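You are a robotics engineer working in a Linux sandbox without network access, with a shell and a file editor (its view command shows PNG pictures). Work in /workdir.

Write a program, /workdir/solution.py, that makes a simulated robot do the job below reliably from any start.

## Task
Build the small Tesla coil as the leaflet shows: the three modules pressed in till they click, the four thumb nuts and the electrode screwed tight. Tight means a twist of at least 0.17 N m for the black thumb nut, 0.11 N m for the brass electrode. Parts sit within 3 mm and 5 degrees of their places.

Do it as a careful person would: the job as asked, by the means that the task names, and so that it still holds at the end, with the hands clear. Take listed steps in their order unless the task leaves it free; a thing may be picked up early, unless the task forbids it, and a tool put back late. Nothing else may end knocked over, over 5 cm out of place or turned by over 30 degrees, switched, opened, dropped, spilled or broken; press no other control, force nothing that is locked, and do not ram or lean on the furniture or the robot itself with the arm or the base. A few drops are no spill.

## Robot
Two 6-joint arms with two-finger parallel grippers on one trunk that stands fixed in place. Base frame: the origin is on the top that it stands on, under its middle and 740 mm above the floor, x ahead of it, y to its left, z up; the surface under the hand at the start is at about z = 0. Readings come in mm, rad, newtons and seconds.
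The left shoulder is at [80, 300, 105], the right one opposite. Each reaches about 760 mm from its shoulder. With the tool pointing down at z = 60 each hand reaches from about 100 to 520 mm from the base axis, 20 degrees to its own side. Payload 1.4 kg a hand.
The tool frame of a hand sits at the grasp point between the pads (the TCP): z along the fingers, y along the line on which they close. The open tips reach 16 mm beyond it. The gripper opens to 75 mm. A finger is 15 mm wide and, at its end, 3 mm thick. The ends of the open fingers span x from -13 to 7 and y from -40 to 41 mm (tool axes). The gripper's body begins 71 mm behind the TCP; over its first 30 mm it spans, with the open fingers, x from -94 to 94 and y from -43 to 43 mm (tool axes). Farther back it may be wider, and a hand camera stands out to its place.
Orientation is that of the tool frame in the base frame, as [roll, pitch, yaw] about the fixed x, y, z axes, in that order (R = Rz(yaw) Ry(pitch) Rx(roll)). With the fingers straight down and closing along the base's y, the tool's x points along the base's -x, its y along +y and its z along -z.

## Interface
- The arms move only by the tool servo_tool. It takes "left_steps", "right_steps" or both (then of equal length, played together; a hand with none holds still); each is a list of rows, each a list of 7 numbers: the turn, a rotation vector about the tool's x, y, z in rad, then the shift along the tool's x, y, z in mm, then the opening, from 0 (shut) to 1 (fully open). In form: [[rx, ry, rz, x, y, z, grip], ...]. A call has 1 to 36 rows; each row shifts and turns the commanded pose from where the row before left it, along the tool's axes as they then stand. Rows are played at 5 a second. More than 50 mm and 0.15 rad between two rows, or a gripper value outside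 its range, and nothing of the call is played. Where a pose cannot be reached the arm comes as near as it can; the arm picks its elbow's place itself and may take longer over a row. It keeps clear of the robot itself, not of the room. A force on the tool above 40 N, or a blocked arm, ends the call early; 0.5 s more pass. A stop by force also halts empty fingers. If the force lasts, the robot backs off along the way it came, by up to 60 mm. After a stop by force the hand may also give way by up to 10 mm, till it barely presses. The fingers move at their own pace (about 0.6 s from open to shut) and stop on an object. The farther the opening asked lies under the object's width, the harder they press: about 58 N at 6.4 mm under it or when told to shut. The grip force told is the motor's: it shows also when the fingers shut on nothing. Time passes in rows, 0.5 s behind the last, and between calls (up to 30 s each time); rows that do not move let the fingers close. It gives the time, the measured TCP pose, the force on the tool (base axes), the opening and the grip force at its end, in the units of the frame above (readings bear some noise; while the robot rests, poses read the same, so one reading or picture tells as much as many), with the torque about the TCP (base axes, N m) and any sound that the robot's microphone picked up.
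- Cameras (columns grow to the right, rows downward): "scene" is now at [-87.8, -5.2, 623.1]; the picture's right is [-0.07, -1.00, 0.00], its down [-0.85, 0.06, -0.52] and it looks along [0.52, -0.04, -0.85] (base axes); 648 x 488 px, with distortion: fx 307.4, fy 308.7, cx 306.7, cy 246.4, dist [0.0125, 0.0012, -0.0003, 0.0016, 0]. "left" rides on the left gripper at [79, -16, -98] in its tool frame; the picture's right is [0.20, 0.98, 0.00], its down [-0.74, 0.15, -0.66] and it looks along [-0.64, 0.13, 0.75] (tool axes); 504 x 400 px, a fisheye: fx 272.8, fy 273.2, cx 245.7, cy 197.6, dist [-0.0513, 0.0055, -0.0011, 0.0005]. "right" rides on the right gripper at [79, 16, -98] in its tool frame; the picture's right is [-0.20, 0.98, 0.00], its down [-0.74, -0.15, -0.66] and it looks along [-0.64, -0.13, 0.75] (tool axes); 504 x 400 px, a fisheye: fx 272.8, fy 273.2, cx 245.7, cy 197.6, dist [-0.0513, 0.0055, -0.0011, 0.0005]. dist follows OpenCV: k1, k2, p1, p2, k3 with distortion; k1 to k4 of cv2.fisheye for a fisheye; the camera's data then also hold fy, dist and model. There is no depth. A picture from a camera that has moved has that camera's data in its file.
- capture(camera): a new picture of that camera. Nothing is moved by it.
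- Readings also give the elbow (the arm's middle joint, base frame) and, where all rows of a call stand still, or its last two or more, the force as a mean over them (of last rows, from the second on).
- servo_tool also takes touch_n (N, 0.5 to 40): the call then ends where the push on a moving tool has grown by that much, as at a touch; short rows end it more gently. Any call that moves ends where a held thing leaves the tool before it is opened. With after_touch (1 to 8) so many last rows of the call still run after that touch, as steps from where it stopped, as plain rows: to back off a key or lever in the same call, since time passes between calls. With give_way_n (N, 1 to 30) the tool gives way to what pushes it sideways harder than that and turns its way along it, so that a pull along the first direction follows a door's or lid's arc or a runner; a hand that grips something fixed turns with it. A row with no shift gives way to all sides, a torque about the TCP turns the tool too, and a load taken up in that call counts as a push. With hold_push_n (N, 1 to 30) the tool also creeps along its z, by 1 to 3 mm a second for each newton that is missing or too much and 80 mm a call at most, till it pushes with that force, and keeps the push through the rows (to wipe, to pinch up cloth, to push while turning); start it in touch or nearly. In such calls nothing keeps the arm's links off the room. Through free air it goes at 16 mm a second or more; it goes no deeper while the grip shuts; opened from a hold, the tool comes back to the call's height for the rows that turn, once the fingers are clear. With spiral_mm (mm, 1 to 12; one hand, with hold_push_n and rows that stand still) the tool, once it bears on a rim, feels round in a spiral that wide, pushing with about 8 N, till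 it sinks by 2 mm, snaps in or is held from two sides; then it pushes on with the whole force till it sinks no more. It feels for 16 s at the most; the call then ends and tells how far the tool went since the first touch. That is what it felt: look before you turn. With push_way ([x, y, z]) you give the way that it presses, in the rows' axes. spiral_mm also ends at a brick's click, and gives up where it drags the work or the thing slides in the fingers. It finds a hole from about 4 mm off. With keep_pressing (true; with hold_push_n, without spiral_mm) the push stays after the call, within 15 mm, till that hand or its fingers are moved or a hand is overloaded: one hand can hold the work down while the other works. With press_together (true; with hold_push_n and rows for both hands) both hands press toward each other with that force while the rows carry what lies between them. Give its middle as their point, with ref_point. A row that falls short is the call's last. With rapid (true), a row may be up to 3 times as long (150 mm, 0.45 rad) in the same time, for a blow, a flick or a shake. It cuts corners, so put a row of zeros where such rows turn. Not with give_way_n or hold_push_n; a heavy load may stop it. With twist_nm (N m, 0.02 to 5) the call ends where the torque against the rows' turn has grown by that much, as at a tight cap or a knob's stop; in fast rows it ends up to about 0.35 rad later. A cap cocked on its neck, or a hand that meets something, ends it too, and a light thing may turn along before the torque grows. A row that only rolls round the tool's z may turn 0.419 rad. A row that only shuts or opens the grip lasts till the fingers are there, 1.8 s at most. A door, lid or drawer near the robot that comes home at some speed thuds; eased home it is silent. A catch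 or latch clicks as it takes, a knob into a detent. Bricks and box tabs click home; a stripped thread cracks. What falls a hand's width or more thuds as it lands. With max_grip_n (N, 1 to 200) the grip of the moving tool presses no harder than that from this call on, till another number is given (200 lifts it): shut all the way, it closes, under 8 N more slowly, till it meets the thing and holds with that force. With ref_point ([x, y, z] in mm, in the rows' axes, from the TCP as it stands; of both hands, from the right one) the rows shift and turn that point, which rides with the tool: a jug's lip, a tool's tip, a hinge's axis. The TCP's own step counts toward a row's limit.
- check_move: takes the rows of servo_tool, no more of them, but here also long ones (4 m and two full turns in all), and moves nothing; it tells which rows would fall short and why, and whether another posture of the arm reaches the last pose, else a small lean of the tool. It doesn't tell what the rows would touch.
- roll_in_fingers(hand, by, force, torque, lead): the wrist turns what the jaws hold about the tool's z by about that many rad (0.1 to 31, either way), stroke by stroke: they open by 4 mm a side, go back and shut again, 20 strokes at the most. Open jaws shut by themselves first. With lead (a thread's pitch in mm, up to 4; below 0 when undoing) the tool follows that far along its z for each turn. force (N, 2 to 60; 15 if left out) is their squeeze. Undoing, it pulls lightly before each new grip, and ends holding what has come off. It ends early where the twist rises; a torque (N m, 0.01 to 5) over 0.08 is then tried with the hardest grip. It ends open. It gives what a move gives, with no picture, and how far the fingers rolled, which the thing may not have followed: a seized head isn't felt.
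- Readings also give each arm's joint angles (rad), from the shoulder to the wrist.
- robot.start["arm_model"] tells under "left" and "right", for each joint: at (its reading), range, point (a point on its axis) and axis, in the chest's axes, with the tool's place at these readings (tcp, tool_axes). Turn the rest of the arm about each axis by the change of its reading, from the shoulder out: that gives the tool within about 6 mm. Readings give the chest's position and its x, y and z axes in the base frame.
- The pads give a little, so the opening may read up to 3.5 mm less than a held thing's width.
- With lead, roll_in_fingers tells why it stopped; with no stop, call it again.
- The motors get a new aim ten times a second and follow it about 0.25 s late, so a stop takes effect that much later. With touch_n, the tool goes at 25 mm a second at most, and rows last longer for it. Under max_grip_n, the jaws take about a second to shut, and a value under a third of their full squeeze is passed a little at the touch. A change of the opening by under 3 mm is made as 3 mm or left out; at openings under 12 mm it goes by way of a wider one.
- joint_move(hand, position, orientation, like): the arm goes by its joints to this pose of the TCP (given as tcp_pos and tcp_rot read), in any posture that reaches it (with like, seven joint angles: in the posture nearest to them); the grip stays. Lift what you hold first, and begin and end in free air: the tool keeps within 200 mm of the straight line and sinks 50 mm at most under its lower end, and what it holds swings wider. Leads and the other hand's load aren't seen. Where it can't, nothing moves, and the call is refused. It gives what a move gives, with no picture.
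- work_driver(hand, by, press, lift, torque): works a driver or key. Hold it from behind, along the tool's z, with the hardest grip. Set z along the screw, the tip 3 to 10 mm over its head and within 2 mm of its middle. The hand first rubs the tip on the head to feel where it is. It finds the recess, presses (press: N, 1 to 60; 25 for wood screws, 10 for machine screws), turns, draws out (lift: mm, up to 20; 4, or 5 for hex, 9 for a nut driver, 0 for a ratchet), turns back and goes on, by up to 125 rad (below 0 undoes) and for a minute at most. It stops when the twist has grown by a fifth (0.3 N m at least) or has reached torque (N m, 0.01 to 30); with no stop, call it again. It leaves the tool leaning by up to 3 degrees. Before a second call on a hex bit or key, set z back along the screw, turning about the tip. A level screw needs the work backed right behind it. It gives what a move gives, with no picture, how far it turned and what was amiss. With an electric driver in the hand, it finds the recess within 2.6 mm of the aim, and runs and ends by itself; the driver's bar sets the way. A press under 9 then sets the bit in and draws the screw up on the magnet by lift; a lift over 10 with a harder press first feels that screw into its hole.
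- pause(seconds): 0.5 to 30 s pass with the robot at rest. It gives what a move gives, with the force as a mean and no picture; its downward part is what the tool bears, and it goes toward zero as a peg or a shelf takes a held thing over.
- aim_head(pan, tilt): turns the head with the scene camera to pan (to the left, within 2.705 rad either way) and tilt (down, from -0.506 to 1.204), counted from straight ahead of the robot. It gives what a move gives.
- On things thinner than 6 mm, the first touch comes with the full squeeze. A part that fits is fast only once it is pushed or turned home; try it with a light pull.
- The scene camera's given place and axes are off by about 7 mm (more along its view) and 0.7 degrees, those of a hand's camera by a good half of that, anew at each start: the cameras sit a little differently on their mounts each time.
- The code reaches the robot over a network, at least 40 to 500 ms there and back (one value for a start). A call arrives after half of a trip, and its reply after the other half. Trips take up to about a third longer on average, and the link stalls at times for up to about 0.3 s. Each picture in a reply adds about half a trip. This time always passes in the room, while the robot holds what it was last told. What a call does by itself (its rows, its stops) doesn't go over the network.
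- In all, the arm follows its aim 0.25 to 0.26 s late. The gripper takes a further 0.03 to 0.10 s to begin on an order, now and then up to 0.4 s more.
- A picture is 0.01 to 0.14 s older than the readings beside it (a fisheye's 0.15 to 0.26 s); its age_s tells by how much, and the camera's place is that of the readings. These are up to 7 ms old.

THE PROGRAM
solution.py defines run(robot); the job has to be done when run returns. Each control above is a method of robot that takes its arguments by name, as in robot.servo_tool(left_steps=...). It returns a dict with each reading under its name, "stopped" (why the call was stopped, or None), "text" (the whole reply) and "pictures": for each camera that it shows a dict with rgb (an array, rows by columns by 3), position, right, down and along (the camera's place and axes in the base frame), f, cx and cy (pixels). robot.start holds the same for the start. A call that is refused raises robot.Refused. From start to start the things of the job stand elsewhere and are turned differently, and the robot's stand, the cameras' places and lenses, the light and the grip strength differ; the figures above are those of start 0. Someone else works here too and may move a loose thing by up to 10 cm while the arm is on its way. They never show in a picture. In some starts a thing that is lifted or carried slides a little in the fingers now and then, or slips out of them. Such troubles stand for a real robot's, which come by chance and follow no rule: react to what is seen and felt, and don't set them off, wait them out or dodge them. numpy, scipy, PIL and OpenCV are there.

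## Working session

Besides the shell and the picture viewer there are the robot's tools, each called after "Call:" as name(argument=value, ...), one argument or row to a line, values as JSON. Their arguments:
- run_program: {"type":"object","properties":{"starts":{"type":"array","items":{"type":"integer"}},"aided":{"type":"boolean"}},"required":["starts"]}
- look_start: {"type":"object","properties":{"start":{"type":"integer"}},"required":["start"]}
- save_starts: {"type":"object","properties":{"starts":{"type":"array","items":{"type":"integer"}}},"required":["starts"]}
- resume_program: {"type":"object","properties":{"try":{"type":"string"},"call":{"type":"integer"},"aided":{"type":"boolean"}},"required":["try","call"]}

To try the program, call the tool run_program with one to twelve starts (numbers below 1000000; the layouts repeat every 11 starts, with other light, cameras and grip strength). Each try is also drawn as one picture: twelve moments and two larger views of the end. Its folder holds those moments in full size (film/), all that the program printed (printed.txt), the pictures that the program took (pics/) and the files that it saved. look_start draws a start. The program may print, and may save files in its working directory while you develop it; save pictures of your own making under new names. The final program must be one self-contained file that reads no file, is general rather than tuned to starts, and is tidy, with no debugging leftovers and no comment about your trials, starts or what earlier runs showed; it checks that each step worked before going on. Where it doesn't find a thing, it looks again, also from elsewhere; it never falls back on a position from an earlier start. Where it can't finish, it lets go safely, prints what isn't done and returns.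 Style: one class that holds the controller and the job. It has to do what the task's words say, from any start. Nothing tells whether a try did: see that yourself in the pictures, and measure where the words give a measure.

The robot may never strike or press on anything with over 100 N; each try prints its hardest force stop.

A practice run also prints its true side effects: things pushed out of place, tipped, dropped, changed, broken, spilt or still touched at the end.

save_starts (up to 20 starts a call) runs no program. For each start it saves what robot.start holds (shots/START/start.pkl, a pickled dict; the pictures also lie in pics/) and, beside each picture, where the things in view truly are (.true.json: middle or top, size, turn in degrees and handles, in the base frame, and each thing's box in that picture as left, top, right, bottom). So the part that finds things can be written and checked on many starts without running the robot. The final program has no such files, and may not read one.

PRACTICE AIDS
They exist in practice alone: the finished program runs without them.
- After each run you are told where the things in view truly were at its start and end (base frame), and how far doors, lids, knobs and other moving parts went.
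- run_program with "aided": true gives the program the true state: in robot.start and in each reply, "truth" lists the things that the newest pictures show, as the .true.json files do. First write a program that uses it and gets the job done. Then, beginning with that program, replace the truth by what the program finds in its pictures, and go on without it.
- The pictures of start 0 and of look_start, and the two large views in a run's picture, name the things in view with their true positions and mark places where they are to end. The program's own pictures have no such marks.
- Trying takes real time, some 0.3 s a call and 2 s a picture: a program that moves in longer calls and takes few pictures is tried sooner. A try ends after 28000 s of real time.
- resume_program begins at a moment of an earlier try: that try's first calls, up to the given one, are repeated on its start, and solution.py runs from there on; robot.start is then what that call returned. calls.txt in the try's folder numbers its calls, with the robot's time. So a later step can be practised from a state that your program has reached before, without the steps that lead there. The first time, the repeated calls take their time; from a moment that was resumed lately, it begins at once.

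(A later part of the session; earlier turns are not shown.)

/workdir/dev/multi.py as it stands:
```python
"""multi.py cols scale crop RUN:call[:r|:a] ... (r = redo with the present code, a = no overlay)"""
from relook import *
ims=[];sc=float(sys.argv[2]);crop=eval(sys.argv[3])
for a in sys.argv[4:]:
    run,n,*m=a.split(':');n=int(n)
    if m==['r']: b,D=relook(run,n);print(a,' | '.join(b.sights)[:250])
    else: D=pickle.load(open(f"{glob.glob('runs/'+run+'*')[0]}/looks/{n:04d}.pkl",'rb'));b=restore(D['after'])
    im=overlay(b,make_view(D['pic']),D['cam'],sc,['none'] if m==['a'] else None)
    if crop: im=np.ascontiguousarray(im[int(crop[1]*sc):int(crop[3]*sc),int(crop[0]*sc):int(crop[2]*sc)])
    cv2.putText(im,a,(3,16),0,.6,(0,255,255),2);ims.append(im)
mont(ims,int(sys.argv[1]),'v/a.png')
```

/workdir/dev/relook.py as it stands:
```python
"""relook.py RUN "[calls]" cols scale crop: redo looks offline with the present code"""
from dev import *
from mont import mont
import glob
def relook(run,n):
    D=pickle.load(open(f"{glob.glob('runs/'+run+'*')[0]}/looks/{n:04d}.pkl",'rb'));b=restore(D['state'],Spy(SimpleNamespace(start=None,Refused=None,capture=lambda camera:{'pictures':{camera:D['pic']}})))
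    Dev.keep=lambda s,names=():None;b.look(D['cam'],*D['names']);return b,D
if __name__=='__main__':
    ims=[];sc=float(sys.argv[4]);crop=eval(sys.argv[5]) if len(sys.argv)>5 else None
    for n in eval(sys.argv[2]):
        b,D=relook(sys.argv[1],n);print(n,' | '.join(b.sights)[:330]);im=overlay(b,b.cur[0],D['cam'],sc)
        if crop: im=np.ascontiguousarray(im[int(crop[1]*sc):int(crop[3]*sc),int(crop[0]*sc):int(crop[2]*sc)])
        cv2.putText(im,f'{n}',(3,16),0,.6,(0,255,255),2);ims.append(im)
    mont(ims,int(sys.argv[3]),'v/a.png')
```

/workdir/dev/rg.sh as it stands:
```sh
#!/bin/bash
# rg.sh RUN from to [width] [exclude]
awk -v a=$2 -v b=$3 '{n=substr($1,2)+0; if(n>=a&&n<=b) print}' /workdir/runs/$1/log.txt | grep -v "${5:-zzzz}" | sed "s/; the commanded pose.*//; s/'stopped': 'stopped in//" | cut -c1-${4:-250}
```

```bash
cd /workdir; bash dev/rg.sh 031_start13 70 100 200 "LOOK scene"; python3 dev/multi.py 3 1 None 031_start13:54 031_start13:77 031_start13:84 031_start19:37 031_start19:39 031_start13:123
```

```text
#70 t201 servo r 15  d [96.6 -143.1 25.9][4.0 -2.3 -26.5] miss [-0.7 -0.9 -0.1] F [3 4 2] M [-0.03 0.00 0.03] w 0.0 g 41.1 
#70 t201 Setback: the tank slipped out of the fingers.
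#71 t203 servo r 3  d [0.9 0.9 24.3][0.2 -0.1 -0.0] miss [0.9 1.0 -0.7] F [-3 -2 -3] M [0.00 -0.02 0.03] w 13.9 g 0.0 
#72 t209 servo r 27  d [-25.0 -248.1 301.7][55.7 -55.4 -68.8] miss [-2.7 -1.1 -0.6] F [0 2 -0] M [0.01 0.09 -0.07] w 13.9 g 0.0 
#74 t216 servo l 31  d [-101.2 -268.0 -324.9][-19.6 77.4 25.4] miss [2.0 -0.7 1.8] F [-0 1 2] M [-0.02 -0.04 0.05] w 13.9 g 0.2 
#75 t216 LOOK left : lef m0.81 f0.00 n126 s0.4 [-0.0 -0.0 -0.0][0.0 0.0 0.0] | bas m0.57 f0.90 n607 s2.9 [0.2 0.9 -1.2][-0.2 0.8 0.2] | rac m0.73 f0.90 n48 s0.4 [-0.2 0.0 -0.1][-0.0 -0.0 0.0] | ins1 m
#76 t223 servo l 26  d [-0.1 -0.1 -6.0][-5.6 -0.9 -179.4] miss [0.9 1.6 -0.6] F [-2 4 -1] M [-0.05 0.02 0.03] w 13.9 g 0.1 
#77 t223 LOOK left : lef m0.83 f0.00 n125 s0.2 [0.0 -0.0 -0.0][0.0 -0.0 0.0] | rac m0.41 f0.41 n25 s1.0 [-0.8 -0.9 -0.2][-0.1 0.0 0.0] | bas m0.60 f0.90 n607 s3.6 [-2.1 -2.1 1.7][-0.0 0.1 -0.7] | dec 
#77 t223 RECOG tank [177 33 11] ('[172 34 15]', 'z', '[0.00 -0.00 -1.00]') 13s TRUE [([174.0, 35.0, 17.0], 180)]
#77 t223 LOOK left : 
#77 t223 SEARCH missing [] found [('tank', '[172 34 34]')]
#78 t223 PLAN tank None 0.1s
#78 t223 PLAN tank None 0.1s
#78 t223 PLAN tank None 0.1s
#78 t223 PLAN tank ('left', '4.4', 'lean', 135, 'w', 40, '[-65 -23 140 18 5 6]', '[75 7 133 65 41 -50]') 0.2s
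#79 t245 servo l 14  d [-6.9 10.4 -4.3][-44.3 15.5 75.4] miss [0.1 1.0 -1.7] F [0 -3 2] M [0.06 -0.03 0.03] w 62.3 g 0.1 
#80 t245 LOOK left tank : lef m0.87 f0.01 n133 s0.3 [-0.0 0.0 0.0][0.0 0.0 -0.0] | tan m0.54 f0.91 n66 s0.9 [1.2 -3.9 -0.2][-0.1 0.1 0.3] | tan~W m0.53 f0.92 n66 s0.5 [1.4 -4.5 -0.6][0.0 0.1 0.5] | ra
#81 t247 servo l 2 {'touch_n': 15} d [0.2 -5.9 -13.6][-0.6 1.0 0.2] miss [-1.5 -0.8 0.5] F [-1 1 1] M [0.08 0.00 0.05] w 62.3 g 0.1 
#82 t247 LOOK left tank : lef m0.82 f0.01 n135 s0.3 [-0.0 0.0 0.0][0.0 0.0 -0.0] | tan m0.48 f0.87 n60 s0.6 [-0.0 0.3 -0.2][0.0 -0.0 -0.5] | tan~W m0.48 f0.87 n60 s0.3 [-0.1 0.4 -0.1][0.0 -0.0 -1.0] |
#83 t250 servo l 3 {'touch_n': 15} d [0.9 1.5 -37.6][0.1 0.2 0.3] miss [-0.1 0.9 0.0] F [0 1 2] M [0.04 0.03 0.06] w 62.3 g 0.0 
#84 t250 LOOK left tank : lef m0.83 f0.00 n114 s0.3 [-0.0 0.0 0.0][0.0 -0.0 -0.0] | tan!NO m0.14 f0.12 n45 s1.5 [0.2 0.1 1.0][0.0 -0.0 -0.1] | tan~W!NO m0.16 f0.15 n39 s0.8 [5.3 -7.5 0.3][-0.0 -0.0 -1
#84 t250 Setback: the tank is not where it was.
#85 t251 servo l 3  d [2.9 -1.9 25.0][-0.2 -0.1 -0.3] miss [2.7 -2.1 0.1] F [-0 -1 -2] M [-0.04 -0.03 0.05] w 62.3 g 0.1 
#86 t256 servo l 18  d [101.8 269.5 369.1][-19.5 -28.7 68.3] miss [-1.7 0.7 2.1] F [0 -2 -4] M [0.01 -0.09 0.08] w 62.3 g 0.0 
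#88 t263 servo l 31  d [-99.2 -274.9 -334.8][-19.4 79.0 25.2] miss [1.3 -2.1 -0.9] F [-0 2 1] M [-0.01 0.01 -0.04] w 62.3 g 0.1 
#89 t263 LOOK left : lef m0.67 f0.00 n139 s0.6 [-0.0 -0.0 0.0][0.0 0.0 -0.0] | bas m0.62 f0.90 n467 s2.3 [0.2 1.3 -1.5][0.0 0.5 0.3] | rac m0.65 f0.89 n58 s1.0 [-0.5 0.1 -0.1][-0.0 -0.0 0.1] | ins2 m0
#90 t270 servo l 28  d [-1.3 1.0 -2.3][-7.1 -2.1 -178.8] miss [-0.8 2.1 1.4] F [0 -1 1] M [-0.03 0.04 0.02] w 62.3 g 0.1 
#91 t270 LOOK left : lef m0.87 f0.01 n117 s0.3 [0.0 -0.0 0.0][0.0 -0.0 0.0] | rac m0.48 f0.48 n22 s0.6 [-0.8 0.1 0.1][0.0 0.0 0.0] | bas m0.60 f0.91 n600 s2.4 [0.1 -0.8 2.6][-0.1 -0.0 -0.2] | dec m0.6
#91 t270 RECOG tank [177 33 11] ('[173 34 15]', 'z', '[0.00 -0.00 -1.00]') 13s TRUE [([174.0, 35.0, 17.0], 180)]
#91 t270 LOOK left : 
#91 t270 SEARCH missing [] found [('tank', '[173 34 34]')]
#92 t270 PLAN tank None 0.1s
#92 t270 PLAN tank None 0.1s
#92 t270 PLAN tank ('left', '1.2', 'lean', 135, 'w', 40, '[-65 -23 140 18 3 2]', '[27 18 119 76 35 -37]') 0.2s
#93 t295 servo l 15  d [-5.4 9.8 -5.8][-44.1 14.8 77.7] miss [-0.8 0.4 -1.3] F [2 -2 2] M [0.08 -0.01 -0.04] w 62.3 g 0.0 
#94 t295 LOOK left tank : lef m0.88 f0.00 n139 s0.3 [-0.0 0.0 0.0][0.0 0.0 -0.0] | tan m0.35 f0.85 n90 s1.0 [0.3 -2.2 0.2][0.0 -0.1 -3.6] | tan~W m0.34 f0.84 n113 s0.5 [0.5 -2.6 -0.1][0.1 -0.1 -3.3] |
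#95 t296 servo l 2 {'touch_n': 15} d [0.8 -3.4 -12.8][-0.8 0.8 -2.7] miss [-1.3 0.0 0.6] F [-1 -0 2] M [0.04 0.01 0.05] w 62.3 g 0.0 
#96 t296 LOOK left tank : lef m0.84 f0.00 n136 s0.3 [-0.0 0.0 0.0][0.0 0.0 -0.0] | tan m0.27 f0.72 n86 s0.2 [0.0 -0.1 -0.1][0.0 -0.0 0.1] | tan~W m0.28 f0.75 n88 s0.3 [0.8 -1.4 0.1][0.0 -0.0 2.1] | ra
#97 t299 servo l 3 {'touch_n': 15} d [2.9 0.4 -38.0][0.2 -0.3 -0.4] miss [2.0 0.9 -0.4] F [-0 1 -0] M [0.06 0.03 0.03] w 62.3 g 0.0 
#98 t300 servo l 1 {'touch_n': 15} d [-2.9 -2.1 -0.6][0.1 -0.3 -0.3] miss [-0.8 -1.2 -0.9] F [1 1 1] M [0.04 0.01 -0.05] w 62.3 g 0.0 
#99 t300 LOOK left tank : lef m0.72 f0.00 n135 s0.2 [-0.0 0.0 0.0][0.0 0.0 -0.0] | tan!NO m0.08 f0.09 n82 s0.4 [0.0 0.0 0.3][0.0 -0.0 -0.0] | tan~W!NO m0.06 f0.09 n70 s0.6 [2.2 -6.5 0.2][-0.0 -0.0 0.0
#99 t300 Setback: the tank is not where it was.
#100 t302 servo l 3  d [0.7 -1.2 25.5][-0.3 -0.2 -0.0] miss [0.4 -1.5 0.7] F [1 -1 -4] M [-0.05 -0.02 -0.04] w 62.3 g 0.1 Traceback (most recent call last):
  File "/workdir/dev/multi.py", line 7, in <module>
    else: D=pickle.load(open(f"{glob.glob('runs/'+run+'*')[0]}/looks/{n:04d}.pkl",'rb'));b=restore(D['after'])
                        ~~~~^^^^^^^^^^^^^^^^^^^^^^^^^^^^^^^^^^^^^^^^^^^^^^^^^^^^^^^^^^^
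FileNotFoundError: [Errno 2] No such file or directory: 'runs/031_start13/looks/0123.pkl'
```

```bash
cd /workdir; python3 dev/multi.py 3 1 None 031_start13:54 031_start13:82 031_start13:84 031_start19:37 031_start19:39 031_start13:122
```

```text
Traceback (most recent call last):
  File "/workdir/dev/multi.py", line 7, in <module>
    else: D=pickle.load(open(f"{glob.glob('runs/'+run+'*')[0]}/looks/{n:04d}.pkl",'rb'));b=restore(D['after'])
                        ~~~~^^^^^^^^^^^^^^^^^^^^^^^^^^^^^^^^^^^^^^^^^^^^^^^^^^^^^^^^^^^
FileNotFoundError: [Errno 2] No such file or directory: 'runs/031_start13/looks/0122.pkl'
```

View /workdir/v/a.png

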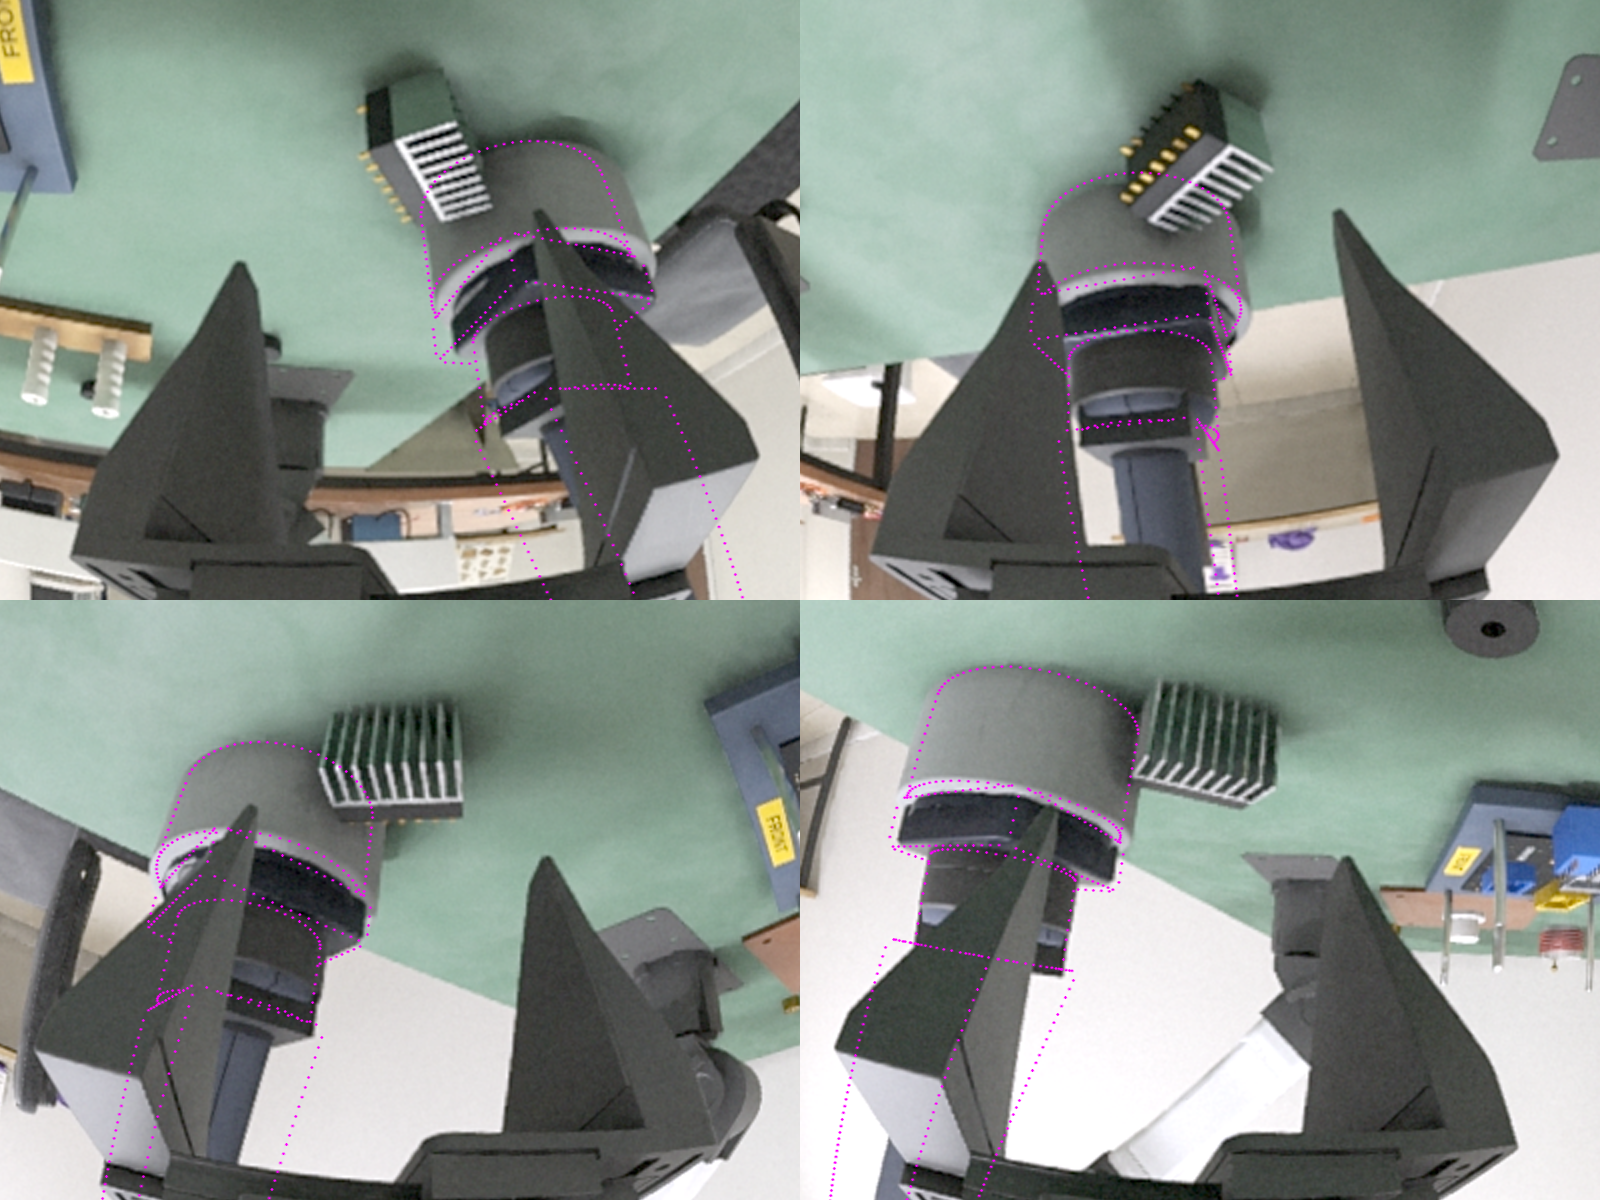

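```bash
cd /workdir; rm v/a.png; bash dev/rg.sh 031_start13 114 172 210 "LOOK scene\|PLAN bridge None"; python3 dev/multi.py 3 1 None 031_start13:54 031_start13:82 031_start13:84 031_start19:37 031_start19:39 031_start13:99
```

```text
#114 t350 servo l 3  d [1.3 -0.8 25.0][-0.4 -0.2 0.1] miss [1.1 -1.0 0.1] F [0 -0 0] M [-0.01 -0.01 0.02] w 62.3 g 0.1 
#115 t350 PLAN bridge ('left', '1.5', 'lean', 10, 'w', 30, '[-45 19 89 63 3 8]', '[-53 38 56 80 10 52]') 0.6s
#116 t360 servo l 17  d [128.1 20.8 16.2][31.5 18.4 19.8] miss [0.8 0.6 -0.8] F [-3 2 -0] M [-0.06 0.01 -0.03] w 52.2 g 0.1 
#117 t360 LOOK left bridge : lef m0.69 f0.00 n137 s0.3 [-0.0 0.0 -0.0][0.0 0.0 -0.0] | bri!NO m0.08 f0.70 n161 s5.5 [26.0 -51.2 0.7][-0.0 -0.0 1.9] | bri~W!NO m0.06 f0.70 n133 s3.5 [-17.7 -53.8 0.1][-0.0 -0.0 -
#118 t362 servo l 1 {'touch_n': 15} d [-2.4 -0.2 -13.1][0.5 0.1 0.3] miss [-1.2 1.1 1.3] F [-2 2 -1] M [-0.02 0.00 -0.04] w 52.2 g 0.0 
#119 t362 LOOK left bridge : lef m0.69 f0.00 n140 s0.7 [-0.1 0.0 -0.0][0.0 -0.0 -0.0] | bri!NO m0.05 f0.70 n140 s5.5 [35.2 -46.1 0.2][0.0 -0.0 0.7] | bri~W!NO m0.07 f0.74 n211 s3.7 [24.0 -48.9 0.0][0.0 -0.0 -26
#120 t365 servo l 2 {'touch_n': 15} d [1.9 -1.9 -25.8][-0.3 -0.4 0.0] miss [1.0 -1.1 0.5] F [0 0 1] M [0.02 0.06 -0.01] w 52.2 g 0.0 
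#121 t365 LOOK left bridge : lef m0.61 f0.00 n141 s0.4 [-0.0 0.0 -0.0][-0.0 0.0 -0.0] | bri!NO m0.05 f0.65 n178 s4.3 [19.9 -40.5 0.2][-0.0 0.0 0.3] | bri~W!NO m0.10 f0.71 n166 s4.2 [29.5 -62.7 0.1][0.0 -0.0 -17
#122 t367 servo l 1 {'touch_n': 15} d [-1.1 1.9 -1.6][0.1 0.1 0.2] miss [-0.9 0.0 -2.4] F [4 -4 0] M [-0.03 0.06 -0.04] w 52.2 g 0.0 
#123 t368 servo l 1 {'touch_n': 15} d [0.4 -0.9 1.7][-0.1 -0.1 -0.1] miss [-0.4 -0.8 -0.7] F [-0 1 -2] M [-0.03 0.04 0.03] w 52.2 g 0.0 
#124 t369 servo l 1 {'max_grip_n': 200} d [0.8 0.1 1.1][0.2 -0.3 -0.0] miss [0.8 0.1 1.1] F [-0 0 -0] M [0.02 -0.03 0.02] w 0.0 g 43.1 
#124 t369 Setback: the fingers missed the bridge.
#125 t371 servo l 3  d [-0.5 0.2 23.5][0.1 0.1 -0.1] miss [-0.7 0.1 -1.4] F [1 2 -3] M [0.01 -0.01 -0.05] w 13.9 g 0.0 
#126 t376 servo l 24  d [-21.8 249.9 363.0][-29.7 -63.9 45.2] miss [0.1 2.6 -1.4] F [1 1 -2] M [0.00 0.02 0.05] w 13.9 g 0.0 
#128 t384 servo l 33  d [-141.5 -225.0 -323.8][77.5 44.9 -99.9] miss [-2.8 -2.9 1.7] F [0 0 2] M [-0.01 0.00 0.03] w 13.9 g 0.1 
#129 t384 LOOK left : lef m0.84 f0.04 n117 s0.3 [0.0 0.0 -0.0][0.0 -0.0 0.0] | rac m0.70 f0.94 n44 s1.6 [-1.4 -0.5 -0.4][-0.0 0.1 -0.2] | bas m0.61 f0.89 n535 s2.0 [-1.2 -0.3 -1.8][0.2 0.2 -0.3] | ins1 m0.74 f0
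#130 t389 servo l 16  d [3.8 4.5 0.9][4.0 1.4 88.9] miss [0.4 1.1 1.0] F [-1 1 -0] M [0.00 -0.04 -0.02] w 13.9 g 0.1 
#131 t389 LOOK left : lef m0.71 f0.00 n126 s0.2 [-0.0 0.0 -0.0][0.0 -0.0 -0.0] | rac m0.63 f0.82 n101 s2.0 [-0.4 2.1 0.7][0.1 -0.0 0.4] | bas m0.57 f0.89 n195 s2.0 [1.3 0.4 0.4][-0.2 0.1 0.3] | dec m0.71 f0.95 
#131 t389 RECOG bridge [140 86 15] ('[135 82 19]', 'z', '[0.00 0.00 1.00]') 33s TRUE [([136.0, 82.0, 17.0], 0)]
#131 t389 LOOK left : 
#131 t389 SEARCH missing [] found [('bridge', '[135 82 0]')]
#132 t389 PLAN bridge ('right', '1.2', 'lean', 10, 'w', 30, '[80 28 76 65 1 4]', '[47 22 80 67 -5 -29]') 0.3s
#133 t426 servo l 30  d [137.3 219.5 321.8][-21.3 -77.3 27.2] miss [-0.8 1.4 -2.6] F [-0 -1 -2] M [-0.04 0.06 0.05] w 13.9 g 0.0 
#134 t433 servo r 31  d [-156.1 389.2 -349.6][-44.3 55.3 67.3] miss [-0.4 0.9 -0.0] F [-1 -5 -1] M [0.01 0.01 -0.02] w 51.9 g 0.1 
#135 t433 LOOK right bridge : rig m0.69 f0.00 n132 s0.4 [-0.0 -0.0 0.0][0.0 0.0 0.0] | bri m0.47 f0.68 n356 s0.9 [0.9 3.5 0.4][0.1 -0.0 -0.7] | bri~W m0.47 f0.68 n361 s0.4 [0.9 3.6 0.3][0.1 -0.0 -0.7] | bas m0.
#136 t435 servo r 1 {'touch_n': 15} d [2.0 1.7 -12.0][-0.1 0.0 -0.4] miss [0.9 -0.8 1.5] F [0 2 1] M [-0.03 0.00 0.02] w 51.9 g 0.0 
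#137 t435 LOOK right bridge : rig m0.70 f0.00 n134 s0.3 [-0.0 -0.0 0.0][-0.0 0.0 0.0] | bri m0.46 f0.65 n359 s1.5 [1.3 -0.3 0.4][0.0 -0.1 -0.2] | bri~W m0.45 f0.65 n359 s0.8 [1.3 -0.3 0.4][0.0 -0.1 -0.2] | bas 
#138 t438 servo r 2 {'touch_n': 15} d [-0.3 0.7 -24.7][0.3 -0.3 -0.5] miss [-0.5 0.2 1.3] F [0 2 1] M [-0.08 0.02 0.00] w 51.9 g 0.0 
#139 t438 LOOK right bridge : rig m0.70 f0.00 n142 s0.2 [-0.0 -0.0 0.0][0.0 -0.0 0.0] | bri m0.48 f0.54 n384 s1.6 [-0.9 0.3 0.5][0.1 -0.0 0.1] | bri~W m0.48 f0.54 n389 s0.9 [-1.0 0.3 0.5][0.1 -0.0 0.1] | bas m0
#140 t440 servo r 1 {'max_grip_n': 200} d [0.6 0.3 -1.3][-0.1 -0.2 -0.3] miss [0.6 0.3 -1.3] F [-0 -2 1] M [0.03 0.00 0.00] w 29.3 g 55.2 
#141 t441 servo r 2  d [-0.8 -1.3 37.0][-0.2 0.1 0.1] miss [-1.1 -1.0 -1.9] F [-0 2 -2] M [0.05 0.02 0.03] w 29.3 g 56.3 
#141 t441 DROP bridge row 4
#142 t445 servo r 8  d [82.6 -36.9 61.1][5.2 -3.4 0.1] miss [0.8 1.6 1.1] F [2 4 1] M [-0.03 -0.01 0.00] w 0.0 g 30.5 
#142 t445 Setback: the bridge slipped out of the fingers.
#143 t446 servo r 3  d [0.3 -0.5 26.2][0.4 0.1 -0.0] miss [0.2 -0.3 1.2] F [-1 -2 -1] M [-0.01 -0.02 0.01] w 13.9 g 0.2 
#144 t453 servo r 30  d [75.0 -355.3 261.9][41.1 -49.0 -66.5] miss [0.5 -2.0 -3.3] F [1 2 1] M [-0.04 -0.01 -0.06] w 13.9 g 0.0 
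#146 t460 servo l 29  d [-11.3 -235.0 -319.7][-40.2 73.1 49.6] miss [2.1 -0.5 2.8] F [-0 1 1] M [-0.03 0.01 -0.03] w 13.9 g 0.0 
#147 t460 LOOK left : lef m0.75 f0.00 n124 s0.3 [-0.0 -0.0 -0.0][0.0 0.0 0.0] | bas m0.61 f0.94 n319 s1.2 [-0.7 0.0 -0.7][0.1 0.1 0.1] | rac m0.66 f0.93 n83 s1.0 [0.3 -0.1 -0.4][-0.1 -0.1 -0.0] | ins1 m0.73 f0.
#148 t467 servo l 30  d [0.5 -1.2 -9.9][-6.5 -4.3 -178.8] miss [0.4 0.8 -2.2] F [2 -3 1] M [-0.01 0.00 0.01] w 13.9 g 0.0 
#149 t467 LOOK left : lef m0.64 f0.02 n118 s0.2 [-0.0 0.0 0.0][-0.0 -0.0 0.0] | rac m0.45 f0.92 n84 s1.0 [-0.1 -0.5 0.4][-0.0 0.0 -0.2] | bas m0.61 f0.90 n365 s0.9 [0.2 0.2 0.2][-0.0 0.1 0.1] | ins2 m0.74 f0.94
#149 t467 RECOG bridge [267 69 15] ('[258 68 15]', 'z', '[0.49 0.87 0.00]') 38s TRUE [([258.0, 68.0, 15.0], 90)]
#149 t467 LOOK left : 
#149 t467 SEARCH missing [] found [('bridge', '[248 52 15]')]
#150 t467 PLAN bridge ('left', '2.2', 'lean', 54, 'w', 46, '[-35 8 108 60 38 85]', '[27 24 118 80 40 -32]') 0.7s
#151 t501 servo l 9  d [-5.8 6.8 -16.4][-32.4 16.2 0.5] miss [-1.5 1.1 0.7] F [3 -2 0] M [0.04 0.00 0.05] w 67.6 g 0.1 
#152 t501 LOOK left bridge : lef m0.84 f0.00 n137 s0.3 [0.0 0.0 0.0][0.0 -0.0 -0.0] | bri m0.73 f0.69 n295 s1.4 [0.2 -1.8 -1.3][0.0 0.1 0.0] | rac m0.70 f0.91 n51 s1.0 [-0.2 -1.1 -0.1][-0.1 -0.0 0.1] | ins3 m0.
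#153 t503 servo l 2 {'touch_n': 15} d [2.1 -3.5 -15.9][-0.9 -0.4 -0.0] miss [0.4 -0.7 0.1] F [-0 0 1] M [0.05 0.02 0.01] w 67.6 g 0.0 
#154 t503 LOOK left bridge : lef m0.75 f0.00 n135 s0.2 [0.0 0.0 0.0][-0.0 0.0 -0.0] | bri m0.78 f0.76 n439 s1.2 [-0.2 -0.7 -0.5][-0.0 0.0 0.2] | rac m0.74 f0.91 n83 s1.3 [-0.2 -0.4 -0.1][-0.0 0.0 0.1] | ins3 m0
#155 t506 servo l 3 {'touch_n': 15} d [-1.9 0.1 -36.5][0.0 0.7 0.8] miss [-1.0 0.3 1.0] F [-0 0 2] M [0.02 0.02 -0.01] w 67.6 g 0.0 
#156 t506 LOOK left bridge : lef m0.59 f0.00 n71 s0.3 [0.0 0.0 -0.0][0.0 0.0 0.0] | bri m0.73 f0.84 n352 s0.8 [-0.3 -0.0 0.4][-0.0 -0.0 -0.0] | rac m0.69 f0.88 n219 s2.0 [-0.3 -0.3 -0.5][-0.1 0.0 0.1] | ins3!NO
#157 t508 servo l 1 {'max_grip_n': 200} d [0.2 0.3 -0.8][0.1 0.3 0.1] miss [0.2 0.3 -0.8] F [2 -1 1] M [0.08 -0.04 0.01] w 45.5 g 55.9 
#158 t509 servo l 3  d [0.9 -1.6 47.6][-0.1 -0.0 -0.2] miss [0.6 -1.9 -3.3] F [-0 -0 -2] M [-0.01 -0.04 -0.01] w 45.5 g 56.1 
#159 t519 servo l 36  d [-19.5 165.6 10.2][33.3 107.7 116.6] miss [0.1 -0.3 1.9] F [2 1 0] M [-0.05 0.05 0.04] w 45.5 g 56.2 
#160 t521 servo l 5  d [-11.8 7.4 -22.4][0.9 23.5 16.1] miss [-0.6 -0.6 -0.2] F [0 0 1] M [-0.04 0.01 0.01] w 45.5 g 55.1 
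#161 t521 LOOK left bridge : bri m0.73 f0.69 n379 s0.9 [-0.1 0.7 0.3][-0.3 0.1 -0.2] | rac m0.75 f0.92 n144 s2.9 [-0.3 0.1 -3.3][0.3 0.4 0.4] | ins2 m0.70 f0.93 n123 s0.7 [0.2 0.0 -0.1][-0.1 0.1 -0.0] | ins1 m0
#162 t523 servo l 4  d [0.2 -1.2 -6.0][-1.2 2.0 1.4] miss [-0.2 -1.2 12.1] F [-2 7 18] M [2.03 -0.89 0.47] w 45.5 g 55.7 
#163 t524 servo l 4  d [-1.1 -0.3 -1.7][-0.8 0.5 0.0] miss [-1.3 -1.5 10.3] F [-4 14 31] M [3.54 -1.44 0.94] w 45.5 g 56.0 
#164 t526 servo l 5  d [-1.3 -1.7 4.6][-0.0 0.3 0.0] miss [-2.6 -3.2 14.9] F [-1 4 10] M [1.11 -0.48 0.33] w 45.5 g 56.6 { row 5 (left hand): the force on the tool passed its limit at 48 N (the readings are fro
#164 t526 Setback: the left hand met something.
#165 t527 servo l 2  d [1.0 0.2 15.0][1.4 -1.2 -0.5] miss [1.0 0.1 -10.0] F [0 1 -2] M [0.01 -0.03 0.01] w 45.5 g 55.6 {'stops so far': '1, the hardest at 48 N'}
#166 t529 servo l 4  d [26.6 64.0 -13.9][0.9 -0.4 13.7] miss [-3.3 0.3 1.9] F [-1 -0 0] M [0.01 0.01 0.05] w 45.5 g 56.0 {'stops so far': '1, the hardest at 48 N'}
#167 t529 LOOK left bridge : bri m0.71 f0.69 n384 s0.4 [0.0 0.2 0.1][0.2 0.0 -0.1] | rac m0.73 f0.92 n122 s3.4 [1.3 1.8 -3.0][0.4 0.1 0.3] | ins2 m0.46 f0.93 n48 s0.6 [0.2 -0.1 0.1][0.0 0.1 -0.0] | ins3 m0.46 f
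#168 t531 servo l 4  d [3.3 -0.5 -2.9][-2.0 1.5 0.4] miss [-1.1 -1.5 14.4] F [-8 10 22] M [2.81 -0.47 1.17] w 45.5 g 55.9 {'stops so far': '1, the hardest at 48 N'}
#169 t532 servo l 5  d [-1.7 -0.4 -4.6][0.2 -0.8 -0.1] miss [-2.8 -1.9 9.7] F [-8 12 33] M [4.11 -0.55 1.08] w 45.5 g 56.0 {'stops so far': '1, the hardest at 48 N'}
#170 t534 servo l 4  d [-0.9 -3.4 6.2][-0.1 1.3 0.1] miss [-3.7 -5.2 15.9] F [-4 2 11] M [1.18 -0.20 0.37] w 45.5 g 55.3 { row 4 (left hand): the force on the tool passed its limit at 47 N (the readings are fro
#170 t534 Setback: the left hand met something.
#170 t534 GIVE UP 2
#171 t535 servo l 2  d [2.8 2.1 14.5][1.5 -1.4 -0.2] miss [2.8 2.0 -10.5] F [0 1 -3] M [-0.02 -0.08 0.03] w 45.5 g 55.8 {'stops so far': '2, the hardest at 48 N'}
#172 t536 servo l 2  d [0.6 33.3 -16.4][1.2 -0.7 0.0] miss [0.0 0.3 -0.1] F [-2 -3 0] M [0.03 -0.03 0.03] w 45.5 g 55.5 {'stops so far': '2, the hardest at 48 N'}
```

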